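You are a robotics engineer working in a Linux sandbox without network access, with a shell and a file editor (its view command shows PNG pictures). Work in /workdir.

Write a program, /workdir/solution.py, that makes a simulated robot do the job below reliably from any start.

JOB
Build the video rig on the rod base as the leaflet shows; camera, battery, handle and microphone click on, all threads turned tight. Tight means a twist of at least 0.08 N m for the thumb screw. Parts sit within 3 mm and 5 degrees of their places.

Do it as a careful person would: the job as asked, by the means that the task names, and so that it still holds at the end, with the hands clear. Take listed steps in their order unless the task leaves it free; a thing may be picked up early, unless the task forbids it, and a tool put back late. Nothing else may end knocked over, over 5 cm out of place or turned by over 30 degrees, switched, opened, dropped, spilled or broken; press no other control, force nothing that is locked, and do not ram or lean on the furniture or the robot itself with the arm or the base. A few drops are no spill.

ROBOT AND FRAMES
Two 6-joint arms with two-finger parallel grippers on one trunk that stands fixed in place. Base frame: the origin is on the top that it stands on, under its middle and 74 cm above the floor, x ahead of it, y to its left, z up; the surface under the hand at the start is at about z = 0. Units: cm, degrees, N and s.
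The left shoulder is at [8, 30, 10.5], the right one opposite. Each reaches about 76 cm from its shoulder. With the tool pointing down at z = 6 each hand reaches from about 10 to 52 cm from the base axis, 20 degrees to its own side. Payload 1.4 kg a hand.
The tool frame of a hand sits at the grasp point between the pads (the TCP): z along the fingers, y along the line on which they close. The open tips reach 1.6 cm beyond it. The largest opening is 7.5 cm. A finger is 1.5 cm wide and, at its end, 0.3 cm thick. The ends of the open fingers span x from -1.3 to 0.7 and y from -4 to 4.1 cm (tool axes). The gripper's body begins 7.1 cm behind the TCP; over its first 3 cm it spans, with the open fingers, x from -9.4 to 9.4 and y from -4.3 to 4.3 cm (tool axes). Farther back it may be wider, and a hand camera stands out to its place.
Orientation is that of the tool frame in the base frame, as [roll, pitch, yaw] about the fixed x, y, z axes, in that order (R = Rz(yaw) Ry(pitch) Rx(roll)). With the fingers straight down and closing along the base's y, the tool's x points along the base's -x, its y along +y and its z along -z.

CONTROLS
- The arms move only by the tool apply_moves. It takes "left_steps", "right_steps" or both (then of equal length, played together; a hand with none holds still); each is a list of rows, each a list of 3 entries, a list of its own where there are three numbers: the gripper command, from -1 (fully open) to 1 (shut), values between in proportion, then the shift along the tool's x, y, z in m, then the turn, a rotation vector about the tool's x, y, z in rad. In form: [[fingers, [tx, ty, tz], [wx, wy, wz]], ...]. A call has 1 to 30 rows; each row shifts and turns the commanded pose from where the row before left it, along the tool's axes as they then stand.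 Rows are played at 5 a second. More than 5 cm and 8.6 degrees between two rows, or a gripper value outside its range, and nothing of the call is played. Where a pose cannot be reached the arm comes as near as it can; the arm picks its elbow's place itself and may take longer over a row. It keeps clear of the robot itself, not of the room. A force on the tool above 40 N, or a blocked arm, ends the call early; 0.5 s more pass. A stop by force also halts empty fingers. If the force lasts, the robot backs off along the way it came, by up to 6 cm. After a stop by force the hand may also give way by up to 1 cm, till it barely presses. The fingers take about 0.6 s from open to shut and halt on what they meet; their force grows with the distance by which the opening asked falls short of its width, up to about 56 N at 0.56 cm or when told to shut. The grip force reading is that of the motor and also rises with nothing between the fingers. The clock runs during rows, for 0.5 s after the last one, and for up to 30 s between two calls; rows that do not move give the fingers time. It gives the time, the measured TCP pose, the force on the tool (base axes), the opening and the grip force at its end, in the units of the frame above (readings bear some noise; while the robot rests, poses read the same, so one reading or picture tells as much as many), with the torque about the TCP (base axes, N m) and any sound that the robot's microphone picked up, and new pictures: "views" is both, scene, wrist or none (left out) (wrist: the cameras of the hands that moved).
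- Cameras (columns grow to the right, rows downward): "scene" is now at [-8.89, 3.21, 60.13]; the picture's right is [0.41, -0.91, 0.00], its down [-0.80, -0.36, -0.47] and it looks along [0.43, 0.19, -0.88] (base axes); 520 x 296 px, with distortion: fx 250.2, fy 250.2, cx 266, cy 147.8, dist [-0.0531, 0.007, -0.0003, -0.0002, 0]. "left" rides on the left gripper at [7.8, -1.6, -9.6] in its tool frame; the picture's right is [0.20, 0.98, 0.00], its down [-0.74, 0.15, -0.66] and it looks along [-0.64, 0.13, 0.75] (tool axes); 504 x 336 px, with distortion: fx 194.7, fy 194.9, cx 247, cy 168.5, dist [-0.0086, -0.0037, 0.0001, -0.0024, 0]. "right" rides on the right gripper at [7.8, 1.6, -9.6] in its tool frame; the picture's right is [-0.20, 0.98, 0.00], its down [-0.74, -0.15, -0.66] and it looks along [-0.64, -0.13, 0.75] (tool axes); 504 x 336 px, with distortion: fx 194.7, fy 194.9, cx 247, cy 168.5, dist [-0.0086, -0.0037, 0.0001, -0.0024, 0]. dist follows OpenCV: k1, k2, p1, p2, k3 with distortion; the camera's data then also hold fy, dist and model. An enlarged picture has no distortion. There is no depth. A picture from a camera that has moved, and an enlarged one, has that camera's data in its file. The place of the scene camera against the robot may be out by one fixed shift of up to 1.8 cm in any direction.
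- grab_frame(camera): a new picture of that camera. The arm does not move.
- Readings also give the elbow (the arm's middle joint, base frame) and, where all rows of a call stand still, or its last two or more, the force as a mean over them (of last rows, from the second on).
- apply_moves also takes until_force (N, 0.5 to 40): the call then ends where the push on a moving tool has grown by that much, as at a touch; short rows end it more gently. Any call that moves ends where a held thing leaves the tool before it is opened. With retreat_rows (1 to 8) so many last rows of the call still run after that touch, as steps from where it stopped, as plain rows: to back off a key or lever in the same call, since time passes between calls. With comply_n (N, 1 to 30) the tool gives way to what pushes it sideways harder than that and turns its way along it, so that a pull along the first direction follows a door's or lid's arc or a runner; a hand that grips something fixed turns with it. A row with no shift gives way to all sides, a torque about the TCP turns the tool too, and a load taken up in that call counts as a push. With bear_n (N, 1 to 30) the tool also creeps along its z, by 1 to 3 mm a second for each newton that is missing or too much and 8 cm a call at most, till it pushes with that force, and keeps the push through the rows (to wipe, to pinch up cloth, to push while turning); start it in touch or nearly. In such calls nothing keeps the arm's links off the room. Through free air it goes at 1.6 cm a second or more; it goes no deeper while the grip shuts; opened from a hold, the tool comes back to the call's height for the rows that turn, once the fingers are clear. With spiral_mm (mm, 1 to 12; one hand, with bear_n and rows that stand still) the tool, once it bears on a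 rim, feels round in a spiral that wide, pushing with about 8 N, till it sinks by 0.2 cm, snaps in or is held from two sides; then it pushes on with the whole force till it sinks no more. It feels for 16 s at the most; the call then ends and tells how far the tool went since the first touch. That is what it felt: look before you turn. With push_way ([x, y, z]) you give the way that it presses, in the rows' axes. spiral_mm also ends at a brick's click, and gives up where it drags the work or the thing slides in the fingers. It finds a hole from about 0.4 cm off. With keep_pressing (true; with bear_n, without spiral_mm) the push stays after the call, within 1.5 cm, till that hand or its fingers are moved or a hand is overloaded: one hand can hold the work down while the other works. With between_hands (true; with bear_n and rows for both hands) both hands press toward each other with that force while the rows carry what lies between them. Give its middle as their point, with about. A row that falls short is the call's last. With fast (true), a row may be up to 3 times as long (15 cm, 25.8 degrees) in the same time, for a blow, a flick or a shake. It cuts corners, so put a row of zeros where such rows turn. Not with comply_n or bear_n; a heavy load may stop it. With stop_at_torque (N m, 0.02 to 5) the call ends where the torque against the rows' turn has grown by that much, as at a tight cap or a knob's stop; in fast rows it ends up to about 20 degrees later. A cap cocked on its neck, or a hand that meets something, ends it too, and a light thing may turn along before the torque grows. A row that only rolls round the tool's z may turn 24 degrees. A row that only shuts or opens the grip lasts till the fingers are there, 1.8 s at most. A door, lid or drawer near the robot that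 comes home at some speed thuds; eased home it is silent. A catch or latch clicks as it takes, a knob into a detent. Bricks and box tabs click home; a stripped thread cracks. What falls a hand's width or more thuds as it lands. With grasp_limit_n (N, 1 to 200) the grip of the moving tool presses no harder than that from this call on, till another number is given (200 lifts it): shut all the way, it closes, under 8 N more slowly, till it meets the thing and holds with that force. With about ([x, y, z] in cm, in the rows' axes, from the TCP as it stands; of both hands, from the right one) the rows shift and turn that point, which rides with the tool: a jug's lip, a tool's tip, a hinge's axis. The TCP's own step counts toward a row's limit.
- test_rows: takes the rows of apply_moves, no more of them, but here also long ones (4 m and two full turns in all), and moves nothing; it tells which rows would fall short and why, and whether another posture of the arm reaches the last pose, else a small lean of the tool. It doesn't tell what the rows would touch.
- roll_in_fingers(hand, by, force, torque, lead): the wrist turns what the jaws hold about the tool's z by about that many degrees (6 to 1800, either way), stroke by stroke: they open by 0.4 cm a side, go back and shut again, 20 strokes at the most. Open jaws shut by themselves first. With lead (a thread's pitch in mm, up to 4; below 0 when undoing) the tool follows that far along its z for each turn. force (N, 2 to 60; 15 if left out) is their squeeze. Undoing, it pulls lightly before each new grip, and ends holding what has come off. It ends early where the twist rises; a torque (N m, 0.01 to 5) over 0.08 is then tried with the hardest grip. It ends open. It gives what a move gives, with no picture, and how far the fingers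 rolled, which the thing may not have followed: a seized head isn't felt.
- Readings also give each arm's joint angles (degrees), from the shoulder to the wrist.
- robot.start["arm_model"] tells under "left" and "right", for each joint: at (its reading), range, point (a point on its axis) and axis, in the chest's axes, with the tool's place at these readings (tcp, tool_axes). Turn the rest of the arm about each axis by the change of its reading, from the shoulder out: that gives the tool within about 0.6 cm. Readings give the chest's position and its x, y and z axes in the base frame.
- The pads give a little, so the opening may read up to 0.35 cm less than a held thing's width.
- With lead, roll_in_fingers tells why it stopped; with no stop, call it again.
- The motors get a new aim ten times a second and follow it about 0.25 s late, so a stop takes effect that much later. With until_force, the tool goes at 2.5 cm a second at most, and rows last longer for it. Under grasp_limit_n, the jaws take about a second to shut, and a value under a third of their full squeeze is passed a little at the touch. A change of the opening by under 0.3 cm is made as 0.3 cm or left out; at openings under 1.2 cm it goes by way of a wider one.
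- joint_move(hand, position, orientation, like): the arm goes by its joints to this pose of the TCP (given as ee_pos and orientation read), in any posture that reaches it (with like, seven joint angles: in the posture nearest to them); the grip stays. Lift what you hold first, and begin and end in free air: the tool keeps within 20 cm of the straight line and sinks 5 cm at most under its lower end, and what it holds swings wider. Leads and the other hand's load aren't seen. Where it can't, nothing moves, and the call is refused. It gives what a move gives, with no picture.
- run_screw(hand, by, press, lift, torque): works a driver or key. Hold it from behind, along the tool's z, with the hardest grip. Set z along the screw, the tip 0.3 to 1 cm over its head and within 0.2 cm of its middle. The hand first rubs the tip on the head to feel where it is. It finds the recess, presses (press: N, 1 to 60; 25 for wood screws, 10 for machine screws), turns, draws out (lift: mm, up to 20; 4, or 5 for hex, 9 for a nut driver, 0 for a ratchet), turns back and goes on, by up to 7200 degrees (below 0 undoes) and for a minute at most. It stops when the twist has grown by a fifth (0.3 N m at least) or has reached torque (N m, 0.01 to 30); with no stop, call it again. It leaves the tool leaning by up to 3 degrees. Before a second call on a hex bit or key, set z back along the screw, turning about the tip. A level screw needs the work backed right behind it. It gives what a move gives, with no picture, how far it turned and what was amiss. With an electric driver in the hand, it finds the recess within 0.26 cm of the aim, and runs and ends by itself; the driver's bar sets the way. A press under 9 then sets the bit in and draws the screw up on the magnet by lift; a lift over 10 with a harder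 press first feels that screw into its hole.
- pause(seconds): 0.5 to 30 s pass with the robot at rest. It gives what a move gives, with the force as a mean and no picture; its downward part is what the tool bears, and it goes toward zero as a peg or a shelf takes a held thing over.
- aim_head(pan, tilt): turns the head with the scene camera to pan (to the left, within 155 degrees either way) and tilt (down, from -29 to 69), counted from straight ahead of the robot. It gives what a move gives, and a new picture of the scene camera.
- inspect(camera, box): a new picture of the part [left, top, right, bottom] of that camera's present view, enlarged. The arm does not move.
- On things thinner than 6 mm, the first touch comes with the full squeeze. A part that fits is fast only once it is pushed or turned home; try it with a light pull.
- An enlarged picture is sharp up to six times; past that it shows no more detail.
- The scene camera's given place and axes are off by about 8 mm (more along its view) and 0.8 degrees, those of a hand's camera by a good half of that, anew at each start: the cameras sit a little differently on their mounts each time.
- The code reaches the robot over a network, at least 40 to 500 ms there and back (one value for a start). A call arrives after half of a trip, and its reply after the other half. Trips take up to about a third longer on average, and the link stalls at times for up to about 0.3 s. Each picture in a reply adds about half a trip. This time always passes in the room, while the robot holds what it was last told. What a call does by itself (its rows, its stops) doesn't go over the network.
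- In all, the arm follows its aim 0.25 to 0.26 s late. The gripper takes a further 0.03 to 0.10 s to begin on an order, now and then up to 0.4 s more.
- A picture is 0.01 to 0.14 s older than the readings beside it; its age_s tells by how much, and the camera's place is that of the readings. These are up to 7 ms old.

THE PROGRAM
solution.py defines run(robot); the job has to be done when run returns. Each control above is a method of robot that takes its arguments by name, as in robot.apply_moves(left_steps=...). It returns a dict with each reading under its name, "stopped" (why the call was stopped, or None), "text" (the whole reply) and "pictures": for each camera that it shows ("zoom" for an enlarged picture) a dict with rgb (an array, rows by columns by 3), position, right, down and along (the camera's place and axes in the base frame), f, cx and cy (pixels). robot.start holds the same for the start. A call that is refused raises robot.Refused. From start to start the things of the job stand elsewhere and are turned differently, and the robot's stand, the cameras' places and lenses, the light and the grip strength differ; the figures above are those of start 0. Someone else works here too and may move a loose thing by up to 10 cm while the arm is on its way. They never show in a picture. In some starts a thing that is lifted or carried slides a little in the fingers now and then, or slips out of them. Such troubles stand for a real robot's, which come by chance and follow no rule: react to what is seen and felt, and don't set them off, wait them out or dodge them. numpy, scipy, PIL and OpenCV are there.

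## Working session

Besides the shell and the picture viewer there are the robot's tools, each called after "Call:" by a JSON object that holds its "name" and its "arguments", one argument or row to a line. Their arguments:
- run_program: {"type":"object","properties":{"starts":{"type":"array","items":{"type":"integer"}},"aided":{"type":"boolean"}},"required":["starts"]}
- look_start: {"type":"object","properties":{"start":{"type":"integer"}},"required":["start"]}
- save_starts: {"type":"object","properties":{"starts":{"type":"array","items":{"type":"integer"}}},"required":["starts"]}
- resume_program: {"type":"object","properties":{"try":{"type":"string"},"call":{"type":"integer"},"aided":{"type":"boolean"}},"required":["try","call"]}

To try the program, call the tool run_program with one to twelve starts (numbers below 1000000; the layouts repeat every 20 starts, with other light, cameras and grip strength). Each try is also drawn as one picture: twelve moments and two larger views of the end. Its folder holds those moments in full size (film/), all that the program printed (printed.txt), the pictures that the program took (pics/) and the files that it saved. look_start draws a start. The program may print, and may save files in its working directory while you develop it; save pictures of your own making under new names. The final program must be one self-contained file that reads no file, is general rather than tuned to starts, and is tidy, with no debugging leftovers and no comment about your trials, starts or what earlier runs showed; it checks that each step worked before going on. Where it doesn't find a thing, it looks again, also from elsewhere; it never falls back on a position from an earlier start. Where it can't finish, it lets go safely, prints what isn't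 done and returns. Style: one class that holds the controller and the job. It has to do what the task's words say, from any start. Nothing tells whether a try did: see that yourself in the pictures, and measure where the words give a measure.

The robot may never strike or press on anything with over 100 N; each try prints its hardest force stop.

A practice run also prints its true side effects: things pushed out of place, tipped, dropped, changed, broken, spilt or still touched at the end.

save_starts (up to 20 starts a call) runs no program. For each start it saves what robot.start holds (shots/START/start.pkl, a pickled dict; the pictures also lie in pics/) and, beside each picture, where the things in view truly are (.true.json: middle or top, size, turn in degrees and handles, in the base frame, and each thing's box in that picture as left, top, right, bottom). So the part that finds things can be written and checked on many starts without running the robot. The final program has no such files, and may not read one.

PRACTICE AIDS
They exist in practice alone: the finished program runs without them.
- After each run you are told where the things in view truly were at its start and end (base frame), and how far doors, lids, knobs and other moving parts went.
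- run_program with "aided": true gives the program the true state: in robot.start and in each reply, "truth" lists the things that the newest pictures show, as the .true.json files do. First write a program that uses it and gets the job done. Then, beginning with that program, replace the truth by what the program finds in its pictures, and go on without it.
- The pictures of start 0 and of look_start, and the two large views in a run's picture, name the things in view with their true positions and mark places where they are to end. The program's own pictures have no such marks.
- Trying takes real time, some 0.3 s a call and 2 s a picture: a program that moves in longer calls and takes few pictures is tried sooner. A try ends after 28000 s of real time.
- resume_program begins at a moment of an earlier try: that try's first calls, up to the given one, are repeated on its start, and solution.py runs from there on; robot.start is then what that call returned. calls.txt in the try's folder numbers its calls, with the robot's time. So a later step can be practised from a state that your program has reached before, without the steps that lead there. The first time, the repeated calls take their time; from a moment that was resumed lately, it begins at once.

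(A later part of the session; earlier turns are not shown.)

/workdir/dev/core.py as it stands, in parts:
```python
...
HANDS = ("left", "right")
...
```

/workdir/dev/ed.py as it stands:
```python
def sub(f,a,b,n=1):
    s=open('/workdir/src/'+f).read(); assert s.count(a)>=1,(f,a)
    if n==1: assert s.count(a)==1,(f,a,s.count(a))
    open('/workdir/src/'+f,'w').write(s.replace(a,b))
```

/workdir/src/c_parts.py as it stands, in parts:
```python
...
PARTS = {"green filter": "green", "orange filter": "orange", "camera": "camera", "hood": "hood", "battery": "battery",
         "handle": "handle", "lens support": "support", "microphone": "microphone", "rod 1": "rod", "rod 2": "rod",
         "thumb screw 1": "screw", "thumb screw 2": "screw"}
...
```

```bash
cd /workdir; cat runs/048_start1/log.txt | tail -20; cat src/d_belief.py
```

```text
    try: action(*a)
         ~~~~~~^^^^
  File "solution.py", line 2216, in prepare
    self.find_bench()
    ~~~~~~~~~~~~~~~^^
  File "solution.py", line 1335, in find_bench
    if all([self.observe(tile, "bench", 0.45, 2) for tile in views]):
            ~~~~~~~~~~~~^^^^^^^^^^^^^^^^^^^^^^^^
  File "solution.py", line 2550, in observe
    fit = RigBuilder.observe(s, view, name, *a, **k); s.report(view, name, fit, before); return fit
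  File "solution.py", line 1248, in observe
    if self.squared(name):
       ~~~~~~~~~~~~^^^^^^
  File "solution.py", line 1054, in squared
    return self.parents[name] in HANDS and name in PARTS and self.parts[name].firm
           ~~~~~~~~~~~~^^^^^^
KeyError: 'bench'

[7 27s 36r] CHECKPOINT end
[7 27s 36r] END pics 3


# ---------------------------------------------------------------- the controller

class RigBuilder:
    """Keeps one joint estimate of the arms, cameras and parts, and builds the rig with it."""

    def __init__(self, robot):
        self.robot = robot
        self.rng = np.random.default_rng(0)
        self.kinds = kinds_of_parts()
        self.stand, self.keep_out = stand_shape(), keep_out_shape()
        self.bench, self.furniture = bench_shapes(base_solids() + holder_solids())
        self.building_room = shape([box(both(7), (-12, 27), (0, 20), "white")], 5)
        self.slots, self.parents, self.values, self.cov = {}, {}, {}, np.zeros((0, 0))
        self.parts, self.entered, self.placed, self.tight, self.snaps = {}, {}, {}, set(), 0
        self.doing, self.mishaps, self.fumbles = (None, None), {}, []
        self.false_leads, self.refuted, self.last_seen = [], {}, {}
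        self.lenses, self.board = dict(robot.start["pictures"]), {}
        self.motors, self.grip = {}, {hand: -1.0 for hand in HANDS}
        self.margin, self.headroom = 4.0, 0.0
        self.note(robot.start)
        self.aims = dict(self.motors)
        self.add("stand", "bench", np.eye(4), spread([2, 2, 0.3], [0.8, 0.8, 2]))
        self.add("base", "bench", np.eye(4), np.zeros((6, 6)))
        for hand in HANDS:
            mount = inverse(self.tool_reading(hand)) @ make_view(self.lenses[hand]).given
            self.add(hand + " arm", "stand", np.zeros(6), np.radians(1.6) ** 2 * np.eye(6))
            self.add(hand, hand + " arm", np.eye(4), GIVE)
            self.add(hand + " camera", hand, mount, spread([0.3, 0.3, 0.7], 0.5))

    # ------------------------------------------------------------ the estimate

    def add(self, name, parent, value, cov):
        """Enter a pose on its parent, or an arm's joint offsets, in the estimate."""
        if name not in self.slots:
            self.slots[name] = slice(len(self.cov), len(self.cov) + 6)
            self.cov = np.pad(self.cov, (0, 6))
        slot = self.slots[name]
        self.cov[slot] = self.cov[:, slot] = 0
        self.cov[slot, slot] = cov
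        self.parents[name], self.values[name] = parent, value

    def locate(self, name):
        """A pose in the world, and the rates at which the estimate's errors twist it."""
        if name == "bench":
            return np.eye(4), np.zeros((6, len(self.cov)))
        pose, rates = self.locate(self.parents[name])
        step, own = self.values[name], np.eye(6)
        if step.ndim == 1:
            hand = name.split()[0]
            points, axes, step = skeleton(hand, self.joints(hand))
            own = np.vstack([(np.cross(axes, step[:3, 3] - points) @ step[:3, :3]).T, (axes @ step[:3, :3]).T])
        rates = adjoint(inverse(step)) @ rates
        rates[:, self.slots[name]] += own
        return pose @ step, rates

    def pose(self, name):
        return self.locate(name)[0]

    def relation(self, name, base):
        """One pose as seen from another, with its rates."""
        (pose, rates), (origin, origin_rates) = self.locate(name), self.locate(base)
        seen = inverse(origin) @ pose
        return seen, rates - adjoint(inverse(seen)) @ origin_rates

    def attach(self, name, parent):
        """From now on the part rides on another parent."""
        change = np.eye(len(self.cov))
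        self.values[name], change[self.slots[name]] = self.relation(name, parent)
        self.cov = change @ self.cov @ change.T
        self.parents[name] = parent

    def relabel(self, name, spin):
        """Turn the frame of a part back by one of its symmetries."""
        slot, change = self.slots[name], adjoint(spin)
        self.values[name] = self.values[name] @ inverse(spin)
        self.cov[slot] = change @ self.cov[slot]
        self.cov[:, slot] = self.cov[:, slot] @ change.T

    def squared(self, name):
        return self.parents[name] in HANDS and name in PARTS and self.parts[name].firm

    def slack(self, name, shift, degrees):
        """Covariance of how a part may have moved: between the pads, along its opening, or over the table."""
        kind = self.parts[name]
        if self.parents[name] in HANDS:
            free, origin = (1, 0, 1, 0, 1, 0), inverse(self.values[name])
        elif name in self.entered:
            place = self.entered[name].to
            free, origin = np.r_[place.out, 0, 0, 0] + (place.depth < 0.8), frame(kind.model.middle)
        else:
            free, origin = (1, 1, 0, 0, 0, 1), frame(kind.model.middle, self.pose(name)[:3, :3].T)
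        most = np.repeat([shift, degrees], 3)
        least = 0 if self.squared(name) else np.minimum(most / 5, np.repeat([0.06, 2], 3))
        cov = spread(*np.where(free, most, least).reshape(2, 3))
        return without_spin(kind, adjoint(origin) @ cov @ adjoint(origin).T)

    def doubt(self, name, shift, degrees):
        """Allow for a part having moved by about so much."""
        self.cov[self.slots[name], self.slots[name]] += self.slack(name, shift, degrees)

    def absorb(self, rates, info, pull):
        """Take in a measurement of a twist, given in information form."""
        cross = self.cov @ rates.T
        gain = cross @ np.linalg.inv(np.eye(6) + info @ rates @ cross)
        change = gain @ pull
        self.cov -= gain @ info @ cross.T
        self.cov = (self.cov + self.cov.T) / 2
        for name, slot in self.slots.items():
            value = self.values[name]
            self.values[name] = value + change[slot] if value.ndim == 1 else value @ from_twist(change[slot])

    def ground(self, name):
        """Take in that a loose part neither floats nor sinks into what it lies on."""
        solids = self.model(name).solids
        points = np.vstack([part.points for part in solids])
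        rounding = np.concatenate([np.full(len(part.points), part.rounding) for part in solids])
        for highest in (0.65, -0.02, -0.02, -0.02):
            pose, rates = self.locate(name)
            at = carry(pose, points)
            room = at[:, 2] - rounding - floor_height(at, -0.4)
            propped = min(gaps(model, carry(inverse(place), at), rounding, 0.3).min() for model, place in self.obstacles([name]))
            if room.min() > highest or room.min() < -0.6 or propped < min(room.min(), 0.3):
                break
            rise = np.r_[pose[2, :3], np.cross(points[room.argmin()], pose[2, :3])]
            self.absorb(rates, np.outer(rise, rise) / 0.03 ** 2, -rise * room.min() / 0.03 ** 2)

    def note(self, reply):
        """Take in the readings of a reply."""
        self.reply = reply
        self.snaps += str(reply.get("heard")).count("snap") - str(reply.get("heard")).count("pop")
        for hand in HANDS:
            angles = np.radians(reply[hand + "_joint angles"])[[0, 1, 3, 4, 5, 6]] - [0, 0, 0, 0, np.pi / 2, 0]
            angles[[0, 4, 5]] *= -SIDE[hand]
            motors = (angles + solve_arm(hand, self.tool_reading(hand))) / 2
            if hand in self.slots:
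                kept, slot = np.exp(-np.linalg.norm(motors - self.motors[hand]) / 0.5), self.slots[hand]
                self.values[hand] = from_twist(kept * to_twist(self.values[hand]))
                self.cov[slot] *= kept
                self.cov[:, slot] *= kept
                self.cov[slot, slot] += (1 - kept ** 2) * GIVE
            self.motors[hand] = motors
        return reply

    def tool_reading(self, hand):
        axes = Rotation.from_euler("xyz", self.reply[hand + "_orientation"], degrees=True).as_matrix()
        return frame(self.reply[hand + "_ee_pos"], axes)

    def opening(self, hand):
        return self.reply[hand + "_grip_width"]

    def burden(self, hand):
        """The middle of what a hand holds, in the tool's frame, and its weight."""
        name = self.held(hand)
        return (np.zeros(3), 0.0) if name is None else (self.middle(name, self.values[name]), self.parts[name].weight)

    def lag(self, hand):
        """How far the motors trail their aim, beyond what the burden explains."""
        return self.aims[hand] - self.motors[hand] + torques(hand, self.motors[hand], *self.burden(hand)) / STIFFNESS

    def joints(self, hand):
        """The true angles of an arm's joints."""
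        motors, play = self.motors[hand], BACKLASH * np.clip(2 * self.lag(hand) / FRICTION_LAG, -1, 1)
        return motors + self.values[hand + " arm"] + sag(hand, motors, *self.burden(hand)) - play

    def joints_for(self, hand, tools, lean=0.0):
        """Joint angles for poses of the tool, which may lean outward by some degrees to reach them."""
        tools = inverse(self.values["stand"]) @ tools @ inverse(self.values[hand])
        joints, used = solve_arm(hand, tools), 0
        for _ in range(5 * (lean > 0)):
            used = np.clip(used + 0.3 * (joints[..., 3] - UPPER[3] + 0.02), 0, np.radians(lean))
            plane = turn(2, joints[..., 0])
            axes = plane @ turn(1, -used) @ np.swapaxes(plane, -1, -2) @ tools[..., :3, :3]
            joints = solve_arm(hand, frame(tools[..., :3, 3], axes))
        return joints

    def model(self, name):
        if name in HANDS:
            return fingers_shape(self.opening(name))
        return self.bench if name == "bench" else self.parts[name].model

    def middle(self, name, pose=None):
        return carry(self.pose(name) if pose is None else pose, self.model(name).middle[None])[0]

    def held(self, hand):
        return next((name for name in self.parts if self.parents[name] == hand), None)

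    def loose(self):
        return [name for name in PARTS if name in self.parts and self.parents[name] not in HANDS and name not in self.entered]

    def surface_height(self, spots):
        """The height of the table, the board or the rod base under spots."""
        on_base = carry(inverse(self.pose("base")), np.c_[spots[:, :2], np.zeros(len(spots))])
        return np.where((np.abs(on_base[:, :2]) < (4.6, 9)).all(1), 4.8, floor_height(spots))

    def free_base(self):
        """From now on, allow for the rod base shifting on the board."""
        self.bench, self.furniture = bench_shapes(holder_solids())
        self.parts["base"] = SimpleNamespace(model=shape(base_solids()), axis=None, faintest=0.3)

    # ------------------------------------------------------------ seeing

    def take(self, camera, points=None, zoom=6.0):
        """A picture of a camera, enlarged around points of the world if there are any."""
        if points is None:
            picture = self.robot.grab_frame(camera=camera)["pictures"][camera]
        else:
            lens = self.lenses[camera]
            size = np.array(np.shape(lens["rgb"])[1::-1])
            seen = carry(inverse(self.pose(camera + " camera")), points)
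            rays = (seen[:, :2] / np.maximum(seen[:, 2:], 1)).clip(-1.5, 1.5)
            square = np.sum(rays ** 2, 1, keepdims=True)
            bent = rays * (1 + lens["dist"][0] * square + lens["dist"][1] * square ** 2)
            pixels = (lens["f"] * bent + [lens["cx"], lens["cy"]]).clip(0, size)
            half = size / 2 * np.clip(np.max(1.15 * np.ptp(pixels, axis=0) / size), 1 / zoom, 0.98)
            middle = np.clip((pixels.min(0) + pixels.max(0)) / 2, half + 1, size - half - 1)
            edges = [int(round(edge)) for edge in np.r_[middle - half, middle + half]]
            picture = self.robot.inspect(camera=camera, box=edges)["pictures"]["zoom"]
        view = make_view(picture)
        view.camera, view.board = camera, self.board.get(camera)
        return view

    def balls(self, hand, joints=None):
        """The balls of an arm and its hand in the world, in some posture or as they stand now."""
        arm, arm_radii, tool = arm_balls(hand, self.joints(hand) if joints is None else joints)
        middles, radii = hand_balls(hand, self.opening(hand))
        return carry(self.values["stand"], np.vstack([arm, carry(tool @ self.values[hand], middles)])), np.r_[arm_radii, radii]

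    def screen(self, camera, name):
        """A test for which points, in a camera's frame, lie behind the arms or behind other things."""
        eye = self.pose(camera + " camera")
        middles, radii = (np.concatenate(column) for column in zip(*map(self.balls, HANDS)))
        middles = carry(inverse(eye), middles)
        reach = np.linalg.norm(middles, axis=1)
        radii = radii + 0.05 + 0.004 * reach
        ahead = (reach > 6) & (name not in HANDS)
        middles, radii, reach = middles[ahead], radii[ahead], reach[ahead]
        others = [(self.model(other), inverse(self.pose(other)) @ eye)
                  for other in ["bench", *self.parts, *{camera} & set(HANDS)] if other != name]

        def blocked(points):
            rays, distance = unit(points), np.linalg.norm(points, axis=1)
            along = rays @ middles.T
            inside = radii ** 2 - reach ** 2 + along ** 2
            out = np.any((inside > 0) & (along > 0) & (along - np.sqrt(inside.clip(0)) < distance[:, None]), 1)
            for model, into in others:
                out |= hidden(model, into[:3, 3], carry(into, points - 0.25 * rays), None, 0.05)
            return out
        return blocked

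    def match(self, view, name, least=0.6, tries=1):
        """The best fit of a known thing to a picture, if it shows well enough."""
        seen, rates = self.relation(name, view.camera + " camera")
        model, blocked = self.model(name), self.screen(view.camera, name)
        cov = rates @ self.cov @ rates.T + about_middle(model, seen, 0.05, 0.3)
        fits = [track(view, model, seen, cov, rng, blocked) for rng in [None] * (name in PARTS) + [self.rng] * tries]
        fit = max((fit for fit in fits if fit), key=lambda fit: fit.support - fit.surprise, default=None)
        if fit is None or fit.count < 20 or fit.share < least or fit.surprise > 24:
            return None
        if name in self.parts:
            fit.colour = colour_match(view, model, fit.pose, blocked)
            if fit.colour < self.parts[name].faintest * least:
                return None
        return fit

    def observe(self, view, name, least=0.6, tries=1):
        """Take in where a picture shows a known thing."""
        fit = self.match(view, name, least, tries)
        if fit is not None:
            model, (seen, rates) = self.model(name), self.relation(name, view.camera + " camera")
            misfit = about_middle(model, seen, 0.02, 0.1)
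            if name in PARTS:
                along_ray = (model.middle - inverse(seen)[:3, 3]) * 0.035 / model.radius
                misfit[:3, :3] += np.outer(along_ray, along_ray)
            if self.squared(name):
                hold = adjoint(inverse(self.values[name]))
                misfit += hold @ spread((0, 0.05, 0), (0.6, 0, 0.6)) @ hold.T
            soften = np.linalg.inv(np.eye(6) + fit.info @ misfit)
            self.absorb(rates, soften @ fit.info, soften @ (fit.info @ fit.twist + fit.pull))
        return fit

    def pinched(self, name):
        """Whether a part that a hand holds reaches in between the pads."""
        pads = carry(inverse(self.values[name]), corners((-0.5, 0, 0.5), 0, (-0.4, 0.3, 0.9, 1.4)))
        return self.parents[name] not in HANDS or gaps(self.model(name), pads, np.zeros(len(pads)), 1).min() < 0.25

    def follow(self, views, name, slips, least=0.6):
        """Take in where pictures show a part; together they decide whether it has slipped by some cm and degrees."""
        values, cov, outcomes = self.values, self.cov, []
        showing = [self.shows(view.camera, name) > 0.2 for view in views]
        for (shift, degrees), first in [((0, 0), 0), *itertools.product(slips, range(len(views)))]:
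            self.values, self.cov = dict(values), cov.copy()
            self.doubt(name, shift, degrees)
            fits = [self.observe(views[first], name, 0.78 if shift else least, 2 if shift else 1)]
            if not shift or fits[0] and self.pinched(name):
                fits += [self.observe(view, name, least) for view in views if view is not views[first]]
                score = sum(fit.support * fit.colour - fit.surprise for fit in fits if fit)
                outcomes.append((0.95 * score - 12 - degrees / 2 if shift else score, any(fits), self.values, self.cov))
            if not shift and any(fits) and all(fit and fit.share > 0.9 and fit.surprise < 6 for fit in itertools.compress(fits, showing)):
                break
        _, seen, self.values, self.cov = max(outcomes, key=lambda outcome: outcome[0])
        return seen

    def observe_bench(self, views, slips=()):
        """Take in where pictures show the board and the rod base."""
        for view in views:
            self.observe(view, "bench")
        if "base" in self.parts:
            self.doubt("base", 0.02, 0.1)
            self.follow(views, "base", slips)

    def shows(self, camera, name):
        """The share of a part's near side that a camera can see."""
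        size = np.array(np.shape(self.lenses[camera]["rgb"])[1::-1])
        view = SimpleNamespace(f=self.lenses[camera]["f"], size=size, centre=size / 2)
        return near_side(view, self.model(name), self.relation(name, camera + " camera")[0], self.screen(camera, name))[2].mean()

    def outline_of(self, name, grow=0.0):
        points = carry(self.pose(name), self.model(name).points)
        return np.vstack([points + grow * way for way in (X, -X, Y, -Y)])

    def learn_board(self, view):
        """Take the board's colour in this camera as the reference for all other colours."""
        points = carry(inverse(self.pose(view.camera + " camera")), corners(np.arange(-9, 20), np.arange(-34, 48), 0.85))
        points = points[in_picture(view, project(view, points))]
        column, row = project(view, points[~self.screen(view.camera, None)(points)]).astype(int).T
        view.board = self.board[view.camera] = np.median(view.image[row, column], 0)

    # ------------------------------------------------------------ finding things

    def aim_head(self, pan, tilt):
        before = self.lenses["scene"]
        self.lenses["scene"] = self.note(self.robot.aim_head(pan=pan, tilt=tilt))["pictures"]["scene"]
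        view = make_view(self.lenses["scene"])
        error = inverse(make_view(before).given) @ self.values["scene camera"] if "scene camera" in self.slots else np.eye(4)
        self.add("scene camera", "stand", view.given @ error, spread(1.3, 0.9))
        view.camera = "scene"
        return view

    def tiles(self):
        """Two enlarged scene pictures that cover the work area."""
        return [self.take("scene", corners((-12, 22), both(19, y), 2), 2.0) for y in (-15, 29)]

    def find_bench(self):
        spots = corners(np.arange(14, 48, 0.6), np.arange(-48, 48, 0.6), 0)
        for pan, tilt in ((0, 55), (-20, 52), (20, 52)):
            view = self.aim_head(pan, tilt)
            pixels = project(view, carry(inverse(view.given), spots))
            column, row = pixels[in_picture(view, pixels)].astype(int).T
            colours = view.image[row, column]
            warmth = np.log((colours[:, 1] + 20) / (colours[:, 2] + 20))
            view.board = np.median(colours[warmth > np.percentile(warmth, 60)], 0)
            fits = [track(view, self.bench, inverse(view.given) @ pose, spread(1.3, [1, 1, 2]), self.rng)
                    for _, pose in 2 * guesses(view, view.given, self.bench, 0, [-Z], spots[:, :2], lambda at: 0 * at[:, 0], 2)]
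            fit = max((fit for fit in fits if fit), key=lambda fit: fit.support, default=None)
            if fit is None or fit.share < 0.45:
                continue
            found = view.given @ fit.pose
            self.values["stand"] = inverse(frame(found[:3, 3] * [1, 1, 0], turn(2, np.arctan2(found[1, 0], found[0, 0]))))
            self.values["scene camera"] = inverse(fit.pose @ self.values["stand"])
            views = self.tiles()
            if all([self.observe(tile, "bench", 0.45, 2) for tile in views]):
                self.learn_board(view)
                return self.find_leaflet(view)
        raise RuntimeError("the rod base was not found")

    def find_leaflet(self, view):
        """See where the leaflet leans behind the board."""
        model, eye = leaflet_shape(), self.pose("scene camera")
        poses = [frame((25.5, y, 0.7), turn(1, np.radians(30.2))) for y in np.arange(-10, 23, 4)]
        cov = about_middle(model, poses[0], (2, 2, 0.05), (0.05, 0.2, 3))
        fits = [fit for pose in poses if (fit := track(view, model, inverse(eye) @ pose, cov, self.rng)) and fit.share > 0.6]
        if fits:
            self.keep_out = keep_out_shape(eye @ max(fits, key=lambda fit: fit.support).pose)

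    def mask_known(self, view):
        """Rule out the colours of what has been found already, where it lies in the picture."""
        view.colours = None
        maps, back = colour_maps(view), inverse(self.pose(view.camera + " camera"))
        for hand in HANDS:
            middles, radii = self.balls(hand)
            for middle, radius in zip(carry(back, middles), radii):
                if middle[2] > 6:
                    for colour in LOOK_ALIKES[1]:
                        cv2.circle(maps[COLOURS.index(colour)], tuple(project(view, middle).astype(int).tolist()),
                                   int(view.f * radius / middle[2]), 0.1, -1)
        for model, pose in self.obstacles():
            seen = back @ pose
            for part in model.solids[:1] if model is self.keep_out else model.solids:
                points = carry(seen, part.points + part.rounding * np.sign(part.points - part.middle))
                if points[:, 2].min() > 2:
                    rim = cv2.convexHull(np.round(project(view, points)).astype(np.int32))
                    for colour in next(group for group in LOOK_ALIKES if part.colour in group):
                        cv2.fillConvexPoly(maps[COLOURS.index(colour)], rim, 0.1)

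    def clashes(self, kind, pose):
        """Whether a part at this pose would lie inside something else."""
        points = carry(pose, kind.hull)
        return any(np.mean(gaps(model, carry(inverse(at), points), np.zeros(len(points)), 0.1) < -0.3) > 0.25
                   for model, at in self.obstacles())

    def identify(self, view, name, near, reach):
        """Look for a part within reach of a point of the world, and enter it if it is clearly there."""
        kind, eye = self.kinds[PARTS[name]], self.pose(view.camera + " camera")
        self.mask_known(view)
        steps = np.arange(-reach, reach + 0.1, 0.3)
        poses = [pose for _, pose in guesses(view, eye, kind.model, kind.key, kind.rests + kind.falls,
                                             corners(steps, steps, 0)[:, :2] + near[:2], self.surface_height, 10)
                 if not self.clashes(kind, pose)]
        poses = [(pose, OVERHANGING if np.ptp(floor_height(carry(pose, kind.hull))) else RESTING, 1.0) for pose in poses]
        poses += [(seat, SEATED, 1.2) for seat in SEATS.get(PARTS[name], []) if np.linalg.norm(seat[:2, 3] - near[:2]) < reach + 2]
        blocked, best = self.screen(view.camera, name), (0, None, None)
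        for (pose, play, bonus), rng in itertools.product(poses, (None, self.rng)):
            fit = track(view, kind.model, inverse(eye) @ pose, looseness(kind, pose, *play), rng, blocked)
            if fit is not None and fit.count > 25 and fit.share > 0.74:
                colour, shown = colour_match(view, kind.model, fit.pose, blocked), near_side(view, kind.model, fit.pose, blocked)[2]
                score = bonus * fit.support * colour ** 2
                clear = colour > max(kind.faintest, 0.43 / fit.share) and shown.mean() > 0.55
                if clear and score > best[0] and (play is SEATED or not self.clashes(kind, eye @ fit.pose)):
                    best = score, eye @ fit.pose, play
        if best[1] is None:
            return False
        self.add(name, "bench", best[1], looseness(kind, best[1], *best[2]))
        self.parts[name] = kind
        self.observe(view, name)
        if best[2] is not SEATED:
            self.ground(name)
        if best[2] is OVERHANGING:
            ray = np.r_[0.4 * unit((eye[:3, 3] - self.middle(name)) @ self.pose(name)[:3, :3]), 0, 0, 0]
            self.cov[self.slots[name], self.slots[name]] += np.outer(ray, ray)
        return True

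    def search(self, views, names):
        """Look for parts all over some pictures, and check each likely place in an enlarged one."""
        spots = corners(np.arange(-26, 28, 0.4), np.arange(-48, 60, 0.4), 0)[:, :2]
        for name in names:
            kind, likely = self.kinds[PARTS[name]], []
            for view in views:
                view.board = self.board[view.camera]
                self.mask_known(view)
                eye, blocked = self.pose(view.camera + " camera"), self.screen(view.camera, name)
                likely += [(score, pose, view.camera) for score, pose in
                           guesses(view, eye, kind.model, kind.key, kind.rests + kind.falls, spots, self.surface_height, 6)
                           if not self.clashes(kind, pose)]
                likely += [(0.9 * colour_match(view, kind.model, inverse(eye) @ seat, blocked) ** 2, seat, view.camera)
                           for seat in SEATS.get(PARTS[name], [])]
            leads, tried = [], []
            for score, pose, camera in likely:
                near = carry(pose, kind.model.solids[kind.key].middle[None])[0]
                failures = sum(other == name and np.linalg.norm(near - spot) < 2 for other, spot in self.false_leads)
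                refuted = camera == "scene" and np.linalg.norm(near - self.refuted.get(name, np.inf)) < 2
                leads += [(score * 0.7 ** failures, near, pose, camera)] * int(score > 0.1 and not refuted)
            for _, near, pose, camera in sorted(leads, key=lambda lead: -lead[0]):
                if len(tried) == 5 or any(np.linalg.norm(near - other) < 2 for other in tried):
                    continue
                zoom = self.take(camera, carry(pose, 1.3 * (kind.model.points - kind.model.middle) + kind.model.middle),
                                 6.0 if camera == "scene" else 3.0)
                if self.identify(zoom, name, near, min(3.0, 0.6 * kind.model.radius + 0.3)):
                    break
                tried.append(near)
                self.false_leads.append((name, near))

    def missing(self):
        return [name for name in PARTS if name not in self.parts]

    def forget(self, name):
        self.last_seen[name] = self.pose(name)[:3, 3]
        self.attach(name, "bench")
        self.parts.pop(name, None)
        self.entered.pop(name, None)
        self.placed = {step: other for step, other in self.placed.items() if other != name}
```

```bash
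cd /workdir/dev; python3 - <<'EOF'
from ed import sub
sub('d_belief.py','return self.parents[name] in HANDS and name in PARTS and self.parts[name].firm','return name in PARTS and self.parents[name] in HANDS and self.parts[name].firm')
EOF
cat ed.py; sed -n 36,72p ../src/g_hands.py; python3 -c "import pyflakes" ; python3 -c "import pylint"; cat ../src/c_parts.py
```

```text
def sub(f,a,b,n=1):
    s=open('/workdir/src/'+f).read(); assert s.count(a)>=1,(f,a)
    if n==1: assert s.count(a)==1,(f,a,s.count(a))
    open('/workdir/src/'+f,'w').write(s.replace(a,b))
        return self.regard(name, "scene", least=0.75)

    def seize(self, name, move):
        """Close a hand on a part."""
        hand, kind = move.hand, self.parts[name]

        def tool(back):
            return self.pose(name) @ move.grasp @ frame(-back * Z)
        self.set_fingers(hand, kind.opening(move.width))
        self.travel(hand, self.joints_for(hand, tool(APPROACH), 16))
        for back in (2.0, 0.0):
            self.doubt(name, 0.1, 0.5)
            before = tool(0)
            if not self.regard(name, hand, *{self.parents[name]} & set(HANDS)) or max(np.divide(apart(before, tool(0)), (1.5, 20))) > 1:
                raise RuntimeError(f"the {name} is not where it was")
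            self.slide(hand, self.within_reach(hand, tool(back), 8), 0.6, 16)
        self.settle(hand, self.within_reach(hand, tool(0), 8), 0.1)
        self.set_fingers(hand, 0, grasp_limit_n=200)
        if self.opening(hand) < EMPTY or abs(self.opening(hand) + 0.1 - move.width) > 0.3 + 0.05 * move.width:
            self.set_fingers(hand, kind.opening(move.width))
            raise RuntimeError(f"the fingers did not close on the {name}")
        self.attach(name, hand)
        offset = to_twist(self.values[name] @ move.grasp) * [1, 0, 1, 0, 1, 0]
        play = (0.02, 0.15) if kind.firm else (0.1, 2)
        self.add(name, hand, from_twist(offset) @ inverse(move.grasp), looseness(kind, np.eye(4), *play))
        self.doubt(name, 0.1, 2)

    def pick(self, name, move):
        """Take a part from where it lies or from the other hand."""
        giver = self.parents[name]
        self.seize(name, move)
        if giver in HANDS:
            self.relax(*HANDS)
            self.set_fingers(giver, self.parts[name].opening(self.opening(giver) + 0.1))
            self.withdraw(giver)
        else:
            self.relax(move.hand)


# ---------------------------------------------------------------- the rig

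# The world's frame lies on the table under the middle of the rod base, with y toward the rig's front.
# Each part is modelled the way it stands on the finished rig.
BOARD = ((-10, 20.85), (-35.42, 48.42), (0, 0.8))
SCREW_BLOCKS = [(13, 1, 2.13), (13, 6.5, 2.13)]
MICROPHONE_BLOCK = (16, -10.5, 1.5)

# Where parts can stand in their holders.
SEATS = {"green": [frame((13, 15.2, 1.1))], "orange": [frame((13, 20.8, 1.1))],
         "screw": [frame((x, y, top + 0.34)) for x, y, top in SCREW_BLOCKS],
         "microphone": [frame(MICROPHONE_BLOCK, turn(2, yaw)) for yaw in (0, np.pi)],
         "rod": [frame((x, 38, 2.3)) for x in (3.6, 9.2)]}
SEAT_DEPTHS = {"green": 1.9, "orange": 1.9, "screw": 1.0, "microphone": 0.6}

# Each part and its kind, in the order in which they are told apart best.
PARTS = {"green filter": "green", "orange filter": "orange", "camera": "camera", "hood": "hood", "battery": "battery",
         "handle": "handle", "lens support": "support", "microphone": "microphone", "rod 1": "rod", "rod 2": "rod",
         "thumb screw 1": "screw", "thumb screw 2": "screw"}
EITHER_WAY = turn(2, [0, np.pi])
SLIPS = [(0.4, 6), (1.2, 15), (2, 40)]
RESTING, OVERHANGING, SEATED = ((0.3, 0.3, 0.1), (6, 6, 7)), (0.4, 10), ((0.12, 0.12, 0.1), 1.0)


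def floor_height(spots, rim=0.3):
    (near, far), (right, left), (_, top) = BOARD
    return top * ((np.abs(spots[..., 0] - (near + far) / 2) < (far - near) / 2 + rim)
                  & (np.abs(spots[..., 1] - (left + right) / 2) < (left - right) / 2 + rim))


def window(xs, y, zs):
    return corners(xs, y, zs)[[0, 1, 3, 2]]


def walls(floor):
    """The edges round the floor of a recess, each of which shows where its wall does."""
    return [(np.array([a + 0.5 * unit(b - a), b - 0.5 * unit(b - a)]), unit(floor.mean(0) - (a + b) / 2))
            for a, b in zip(floor, np.roll(floor, -1, 0))]


def base_solids():
    rings = []
    for half, ys in ((1.75, (-1.25, 5.25)), (1.85, (-7.65, -4.55))):
        rings += [(rectangle(both(half), ys, 4.8), Z)] + walls(rectangle(both(half), ys, 4.25))
    for x in (-3, 3):
        rings += [(circle((x, 7.4, 4.8), 0.26, 2, 12), Z), (circle((x, 9, 3), 0.78, 1), Y)]
    return [box(both(4.6), both(9), (0.8, 4.8), "dark", 0, rings), box(both(5.8), (-8.5, 8), (0.8, 1.15), "dark", 0.15)]


def holder_solids():
    x, y, top = MICROPHONE_BLOCK
    solids = [box((8.8, 17.2), (13, 23), (0.8, 2.93), "dark", 0.1),
              box(both(1.6, x), both(2, y), (0.8, top), "dark", 0.08, [(rectangle(both(0.85, x), both(0.9, y), top), Z)])]
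    solids += [box(both(1.2, x), both(1.2, y), (0.8, top), "dark", 0.08, [(circle((x, y, top), 0.34, 2, 12), Z)])
               for x, y, top in SCREW_BLOCKS]
    return solids + [box((2.77, 10), both(0.39, y), (0.8, 1.9), "dark", 0.15) for y in (33, 43)]


def bench_shapes(fixtures):
    """The board with what is fixed on it, to be seen, and the fixtures alone, to be kept clear of."""
    return shape(fixtures + [box(*BOARD, "board")]), shape(fixtures, 5)


def leaflet_shape():
    """The card with the lines between its panels, from the middle of its lower edge."""
    lines = [corners(0, y, (1, 26.8)) for y in (-10, 0, 10)] + [corners(0, both(20), z) for z in (9.4, 18.1)]
    return shape([box((0, 0.05), both(21), (0, 29.7), "white", 0, [(line, -X) for line in lines])])


def keep_out_shape(leaflet=None):
    """The room behind the leaflet, or wherever it may stand, and around the leads."""
    card = (corners(23.5, (-28, 40), 0.7) + [[[0, 0, 0]], [[15, 0, 26]]] if leaflet is None
            else carry(leaflet, corners(0, both(21.3), (0, 30)))).reshape(-1, 3)
    return shape([solid(np.vstack([card, card * [1, 1, 0]]), "white"), box((-8, 30), (-50, -38.5), (0, 1.2), "white"),
                  box((-8, 30), (52.5, 61), (0, 1.2), "white")], 5)


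def pinches(middle, closing, width, cost=0.0, depths=(0.9, 0.1)):
    """Grasps across a width from all round: the tool's poses in the part's frame, widths and costs."""
    first = unit(np.cross(closing, Y if abs(closing[1]) < 0.9 else X))
    out = []
    for angle, flip, depth in itertools.product(np.radians(np.arange(0, 360, 7.5)), (1, -1), depths):
        ahead = np.cos(angle) * first + np.sin(angle) * np.cross(closing, first)
        axes = np.c_[np.cross(flip * closing, ahead), flip * closing, ahead]
        out.append((frame(np.array(middle) - depth * ahead, axes), width, cost + 0.5 * depth + 4 * max(0, depth - 1)))
    return out


def round_pinches(middle, width, cost=0.0, depths=(0.9,)):
    """Grasps across a barrel that lies along y, coming at it from the side."""
    every = [grasp for angle in np.radians(np.arange(0, 180, 15))
             for grasp in pinches(middle, turn(1, angle) @ X, width, cost, depths)]
    return [grasp for grasp in every if np.isclose(abs(grasp[0][1, 2]), np.sin(np.radians([0, 15, 30, 45]))).any()]


def kind_of_part(solids, key, rests, falls, grasps, spins=np.eye(3)[None], unsteady=0.0, clearance=1.1, axis=None,
                 faintest=0.5, weight=0.0, hollow=None, firm=False):
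    """A kind of part: its shape, the solid to look for, the ways it lies, its grasps and its symmetry.

    A firm part is one that the pads always square up between them.
    """
    model = shape(solids)
    matter = model if hollow is None else shape(hollow, 5)
    poses, widths, costs = (np.array(column) for column in zip(*grasps))

    def clear(which, tests):
        for aside, back, wider in tests:
            middles, radii = hand_balls("left", widths[which] + wider)
            points = carry(poses[which] @ frame((aside, 0, -back)), middles)
            room = gaps(matter, points.reshape(-1, 3), np.tile(radii, len(points)), 0.1)
            which = which[room.reshape(len(points), -1).min(1) > 0]
        return which
    free = clear(np.arange(len(poses)), [(0, back, 0.3) for back in (0, 1, 2.5)])
    costs = costs + 3 * ~np.isin(np.arange(len(poses)), clear(free, [(aside, -0.05, 0.18) for aside in (0.1, -0.1)]))
    return SimpleNamespace(model=model, key=key, rests=rests, falls=falls, grasps=poses[free], widths=widths[free],
                           costs=costs[free], unsteady=unsteady, opening=lambda width: np.minimum(width + clearance, WIDEST),
                           spins=frame(axes=spins), axis=axis, faintest=faintest, weight=weight, firm=firm,
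                           hull=np.vstack([thinned(model.skin, 50).at, model.points[ConvexHull(model.points).vertices][::2]]))


def without_spin(kind, cov):
    """Covariance of a part's pose without the turn that changes nothing."""
    kept = np.ones(6) if kind.axis is None else 1 - np.eye(6)[3 + kind.axis]
    return cov * np.outer(kept, kept)


def looseness(kind, pose, shift, degrees):
    return without_spin(kind, about_middle(kind.model, pose, shift, degrees))


def rod_kind():
    solids = [drum(1, [(-7, 0.63), (-6.88, 0.75), (6.88, 0.75), (7, 0.63)], "steel")]
    grasps = [grasp for y, cost in ((0, 0.3), (1.5, 0), (-1.5, 0), (3, 0.5), (-3, 0.5))
              for grasp in pinches((0, y, 0), X, 1.5, cost, (1.0, 1.2))]
    spins = np.vstack([turn(1, angle) @ EITHER_WAY for angle in np.radians((0, 15, -15, 30, -30))])
    grasps = [grasp for grasp in grasps if grasp[0][2, 2] < -0.5]
    return kind_of_part(solids, 0, [-Z], [], grasps, spins, axis=1, faintest=0.35, firm=True)


def screw_kind():
    solids = [drum(2, [(0.23, 0.9), (0.29, 0.96), (1.34, 0.96), (1.4, 0.9)], "red"),
              drum(2, [(-0.34, 0.48), (0.23, 0.48)], "red"), drum(2, [(-1.3, 0.23), (-0.34, 0.23)], "steel")]
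    grasps = pinches((0, 0, 0.85), Y, 1.9, 0, (1.0, 1.25))
    grasps += [grasp for grasp in pinches((0, 0, -1.12), Y, 0.46, 0.5, (1.1, 1.25)) if abs(grasp[0][2, 2]) < 0.4]
    grasps += [grasp for grasp in pinches((0, 0, 0.05), Z, 2.7, 2.5, (1.2,)) if grasp[0][0, 2] > 0.999]
    return kind_of_part(solids, 0, [X], [unit(X - 0.42 * Z), Z], grasps, turn(2, np.radians(np.arange(0, 360, 15))), axis=2)


def support_kind():
    rings = [(circle((x, 0.9 * y, 1.3), 0.79, 1), y * Y) for x in (-3, 3) for y in (-1, 1)]
    solids = [box(both(4.3), both(0.9), (0, 2.6), "red", 0.12, rings), box(both(1.38), both(0.59), (2.4, 4), "black", 0.15)]
    grasps = pinches((0, 0, 1.7), Y, 1.8, 0, (0.7, 1.1)) + pinches((0, 0, 3.3), X, 2.76, 2, (1.0,))
    grasps += [grasp for x in (-3.2, 3.2) for grasp in pinches((x, 0, 1.3), Z, 2.6, 3, (1.1,))]
    return kind_of_part(solids, 0, [-Z], [Y, X], grasps, EITHER_WAY, firm=True)


def hood_kind():
    bores = [(circle((x, 0, 1.3), 0.8, 1), -Y) for x in (-3, 3)]
    slots = [(rectangle(both(3.62), both(0.39, y), 9.85), Z) for y in (0.87, 2.67)]
    flare = np.vstack([corners(both(4.08), 3.53, (2.63, 9.7)), corners(both(5.34), 6.34, (2.24, 10.41))])
    solids = [box(both(4.3), (0, 4.2), (0, 2.6), "dark", 0.05, bores),
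              box(both(4.08), (0, 3.53), (2.6, 9.85), "black", 0, slots + [(window(both(2.85), 0, (3.6, 9.07)), -Y)]),
              solid(flare, "black")]
    hollow = [solids[0], box(both(4.08), (0, 3.53), (2.6, 3.6), "black"), box(both(4.08), (0, 3.53), (9.07, 9.85), "black")]
    hollow += [box(xs, (0, 3.53), (3.6, 9.07), "black") for xs in ((-4.08, -2.85), (2.85, 4.08))]
    hollow += [solid(np.vstack([flare[wall], flare[wall] + 0.2 * inward]), "black")
               for wall, inward in (([0, 1, 4, 5], X), ([2, 3, 6, 7], -X), ([0, 2, 4, 6], Z), ([1, 3, 5, 7], -Z))]
    grasps = []
    for middle, closing, width, cost, way in (
            ((0, 3.17, 9.9), Y, 6.34, 0, -Z), ((3.9, 3.17, 6.3), Y, 6.34, 2, -X), ((-3.9, 3.17, 6.3), Y, 6.34, 2, X),
            ((0, 2.1, 0.9), Y, 4.2, 3, Z), ((0, 0.9, 9.46), Z, 0.78, 3, Y), ((0, 0.9, 1.8), Z, 3.6, 3, Y),
            ((3.47, 0.9, 6.3), X, 1.23, 3, Y), ((-3.47, 0.9, 6.3), X, 1.23, 3, Y), ((0, 5.4, 10.07), unit(Z - 0.25 * Y), 0.25, 3, -Y),
            ((4.81, 5.4, 6.3), unit(X - 0.45 * Y), 0.25, 3, -Y), ((-4.81, 5.4, 6.3), unit(X + 0.45 * Y), 0.25, 3, -Y)):
        grasps += [grasp for grasp in pinches(middle, closing, width, cost, (0.1 if width > 6 else 0.6,)) if grasp[0][:3, 2] @ way > 0.6]
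    falls = [-Y, Y, unit(X - 0.16 * Y), unit(-X - 0.16 * Y), unit(Z - 0.09 * Y)]
    return kind_of_part(solids, 1, [-Z], falls, grasps, hollow=hollow, weight=0.6)


def filter_kind(colour):
    rings = [(window(both(2.93), 0.3 * y, (0.68, 6.32)), y * Y) for y in (-1, 1)] + walls(window(both(2.93), 0, (0.68, 6.32)))
    plate = np.vstack([corners(both(3.5), both(0.3), (0.2, 7.03)), corners(both(3.3), both(0.1), 0)])
    solids = [box(both(1.6), both(0.3), (6.8, 9.4), colour, 0.03), solid(plate, colour, 0, rings)]
    grasps = pinches((0, 0, 8.5), Y, 0.6, 0, (0.6,)) + pinches((0, 0, 8.5), X, 3.2, 1, (0.6,))
    grasps = [grasp for grasp in grasps if grasp[0][2, 2] < 0.1]
    return kind_of_part(solids, 0, [Y], [], grasps, EITHER_WAY, clearance=0.7, firm=True)


def camera_kind():
    vents = [(window(2.8, both(0.115, y), (4.8, 6)), X) for y in np.arange(-2.935, -0.9, 0.5)]
    solids = [box(both(2.8), both(3.6), (0, 6.6), "white", 0.5, vents)]
    solids += [drum(1, [(a, 2.4), (b, 2.4)], colour, (0, 0, 3.35))
               for a, b, colour in ((3.6, 9.98, "black"), (9.98, 10.57, "orange"), (10.57, 11.3, "black"))]
    solids += [foot(1.72, (-2.02, 4.4), 0, "dark"), box(both(2.08), (-3.61, -3.5), (2, 5.77), "dark"),
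               box(both(1.58), both(2.2), (6.6, 7.18), "dark", 0.08, [(rectangle(both(0.96), both(1.68), 7.18), Z)])]
    grasps = [grasp for y, cost in ((4.9, 1.5), (6, 2.2), (7.3, 3.5), (8.6, 6)) for grasp in round_pinches((0, y, 3.35), 4.8, cost)]
    return kind_of_part(solids, 1, [-X, -Z], [X], grasps + pinches((0, 2.2, 4.2), X, 5.6, 0, (0.1,)), weight=4.4)


def battery_kind():
    solids = [box(both(2.6), both(2), (0, 7), "blue", 0.4), foot(1.8, both(1.52), 0, "dark", 0.6, 0.25)]
    grasps = [grasp for z, cost in ((3.5, 0), (5.3, 0.3)) for closing, width in ((X, 5.2), (Y, 4))
              for grasp in pinches((0, 0, z), closing, width, cost)]
    return kind_of_part(solids, 0, [X, Y, -Z], [Z], grasps, EITHER_WAY, weight=2.8)


def handle_kind():
    solids = [box(both(1.19), both(4.8), (2.8, 4.8), "brown", 0.6), box(both(1.3), both(2), (0, 0.41), "dark", 0.08),
              box(both(0.76), both(0.91), (0.3, 2.9), "dark", 0.15), foot(0.9, both(1.6), 0, "dark", 0.6, 0.25),
              box(both(1.18), both(1.28), (4.75, 5.4), "dark", 0.08, [(rectangle(both(0.85), both(0.87), 5.4), Z)])]
    grasps = pinches((0, 0, 3.8), X, 2.38)
    for y in (-3, 3):
        grasps += pinches((0, y, 3.8), Z, 2, 1.5, (0.9, 0.4)) + pinches((0, y, 3.8), X, 2.38, 1, (0.6,))
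    return kind_of_part(solids, 0, [X, -Z], [Z], grasps, EITHER_WAY, 2.0, weight=0.6)


def microphone_kind():
    axis = (0, 0, 2.47)
    solids = [drum(1, [(-5.26, 0.98), (0.09, 0.98)], "black", axis),
              drum(1, [(0.09, 0.98), (0.43, 1.35), (3.47, 1.35), (3.97, 0.84)], "foam", axis),
              box(both(0.6), both(1.1), (0.39, 1.48), "red", 0.15), box(both(1.02), both(1.11), (0, 0.36), "dark", 0.08),
              foot(0.81, both(0.87), 0, "dark", 0.6, 0.23)]
    grasps = [grasp for y, width, cost in ((-1.2, 1.96, 0), (-2.1, 1.96, 0.3), (-3.1, 1.96, 0.7), (-4.1, 1.96, 1.5), (2.2, 2.7, 2))
              for grasp in round_pinches((0, y, 2.47), width, cost, (0.9, 1.2))]
    return kind_of_part(solids, 1, [X, -X], [-Z, Z, unit(X - 0.6 * Z), unit(-X - 0.6 * Z)], grasps)


# The leaflet's steps in order: the part's kind, what carries it, its place on that, and the way it comes in from.
STEPS = {
    "far rod": ("rod", "base", (3, 10.5, 3), 5.5 * Y),
    "near rod": ("rod", "base", (-3, 10.5, 3), 5.5 * Y),
    "far thumb screw": ("screw", "base", (3, 7.4, 5.2), 0.9 * Z),
    "near thumb screw": ("screw", "base", (-3, 7.4, 5.2), 0.9 * Z),
    "lens support": ("support", "base", (0, 11.4, 1.7), 7.0 * Y),
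    "camera": ("camera", "base", (0, 0.8, 4.8), 0.6 * Z),
    "hood": ("hood", "base", (0, 13.7, 1.7), 3.8 * Y),
    "green filter": ("green", "hood", (0, 0.87, 2.85), 7.0 * Z),
    "orange filter": ("orange", "hood", (0, 2.67, 2.85), 7.0 * Z),
    "battery": ("battery", "base", (0, -6.1, 4.8), 0.6 * Z),
    "handle": ("handle", "camera", (0, 0, 7.18), 0.6 * Z),
    "microphone": ("microphone", "handle", (0, 0, 5.4), 0.6 * Z),
}

# The hood must sit closer than the rest, as its play on the rods adds to the filters' error.
WIDEST_GAPS = {"hood": 0.19, "green": 0.4, "orange": 0.4}

# Where the fingertips press a part that clicks on, and how far apart they stand for that.
PRESS_POINTS = {"camera": ((0, 0.8, 7.18), 0.0), "battery": ((0, 0, 7), 0.0), "handle": ((0, 0, 5.4), 0.0),
                "microphone": ((0, -0.55, 3.35), 0.9)}


def kinds_of_parts():
    return {"rod": rod_kind(), "screw": screw_kind(), "support": support_kind(), "camera": camera_kind(),
            "hood": hood_kind(), "green": filter_kind("green"), "orange": filter_kind("orange"),
            "battery": battery_kind(), "handle": handle_kind(), "microphone": microphone_kind()}


APPROACH, REGRASP, HANDOVER = 4.0, 4.0, 0.5


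def make_place(offset, out=Z, depth=0.0, origin=np.eye(4), **more):
    """Where a part may be put on a carrier: the way out, how deep it sits, and how steeply the tool must point down."""
    plain = dict(final=False, cost=0.0, steepness=0.5, lean=0, carrier="bench", step=None, aside=np.zeros(3))
    return SimpleNamespace(pose=origin @ offset, offset=offset, out=out, depth=depth,
                           way=(depth + 1.5) * origin[:3, :3] @ out, **{**plain, **more})


def place_costs(place):
    return np.where(place.room > 0.02, place.reach + 0.2 / place.room.clip(0.02, 0.5) - 0.4, np.inf)


def room_between(giver, grasps, widths, openings):
    """The room between two hands on one part while either of them opens and backs away."""
    hands, least = (giver, other_hand(giver)), np.inf
    for mover, share, back in ((0, 0, 0), (0, 1, 0), (1, 1, 0), (0, 0.5, 0), (1, 0.5, 0), (0, 1, 1.5), (1, 1, 1.5)):
        moving = np.eye(2)[mover]
        (first, radii), (second, _) = map(hand_balls, hands, widths + share * moving * (openings - widths))
        between = cdist(carry(grasps[0], first - back * moving[0] * Z), carry(grasps[1], second - back * moving[1] * Z))
        least = min(least, (between - 1.1 * (radii + radii[:, None])).min())
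        if least < 0.2:
            break
    return least


def room_between_arms(hands, postures):
    """The least room between each arm and the other arm with its hand, over some postures of both."""
    arms, wholes = [], []
    for hand, joints in zip(hands, postures):
        (links, link_radii, tools), (middles, radii) = arm_balls(hand, joints), hand_balls(hand, WIDEST)
        arms.append((links.reshape(-1, 3), np.tile(link_radii, len(joints))))
        wholes.append((np.concatenate([links, carry(tools, middles)], 1).reshape(-1, 3), np.tile(np.r_[link_radii, radii], len(joints))))
    return min((cdist(arm[0], whole[0]) - arm[1][:, None] - whole[1]).min() for arm, whole in zip(arms, wholes[::-1]))Traceback (most recent call last):
  File "<string>", line 1, in <module>
    import pyflakes
ModuleNotFoundError: No module named 'pyflakes'
Traceback (most recent call last):
  File "<string>", line 1, in <module>
    import pylint
ModuleNotFoundError: No module named 'pylint'
```

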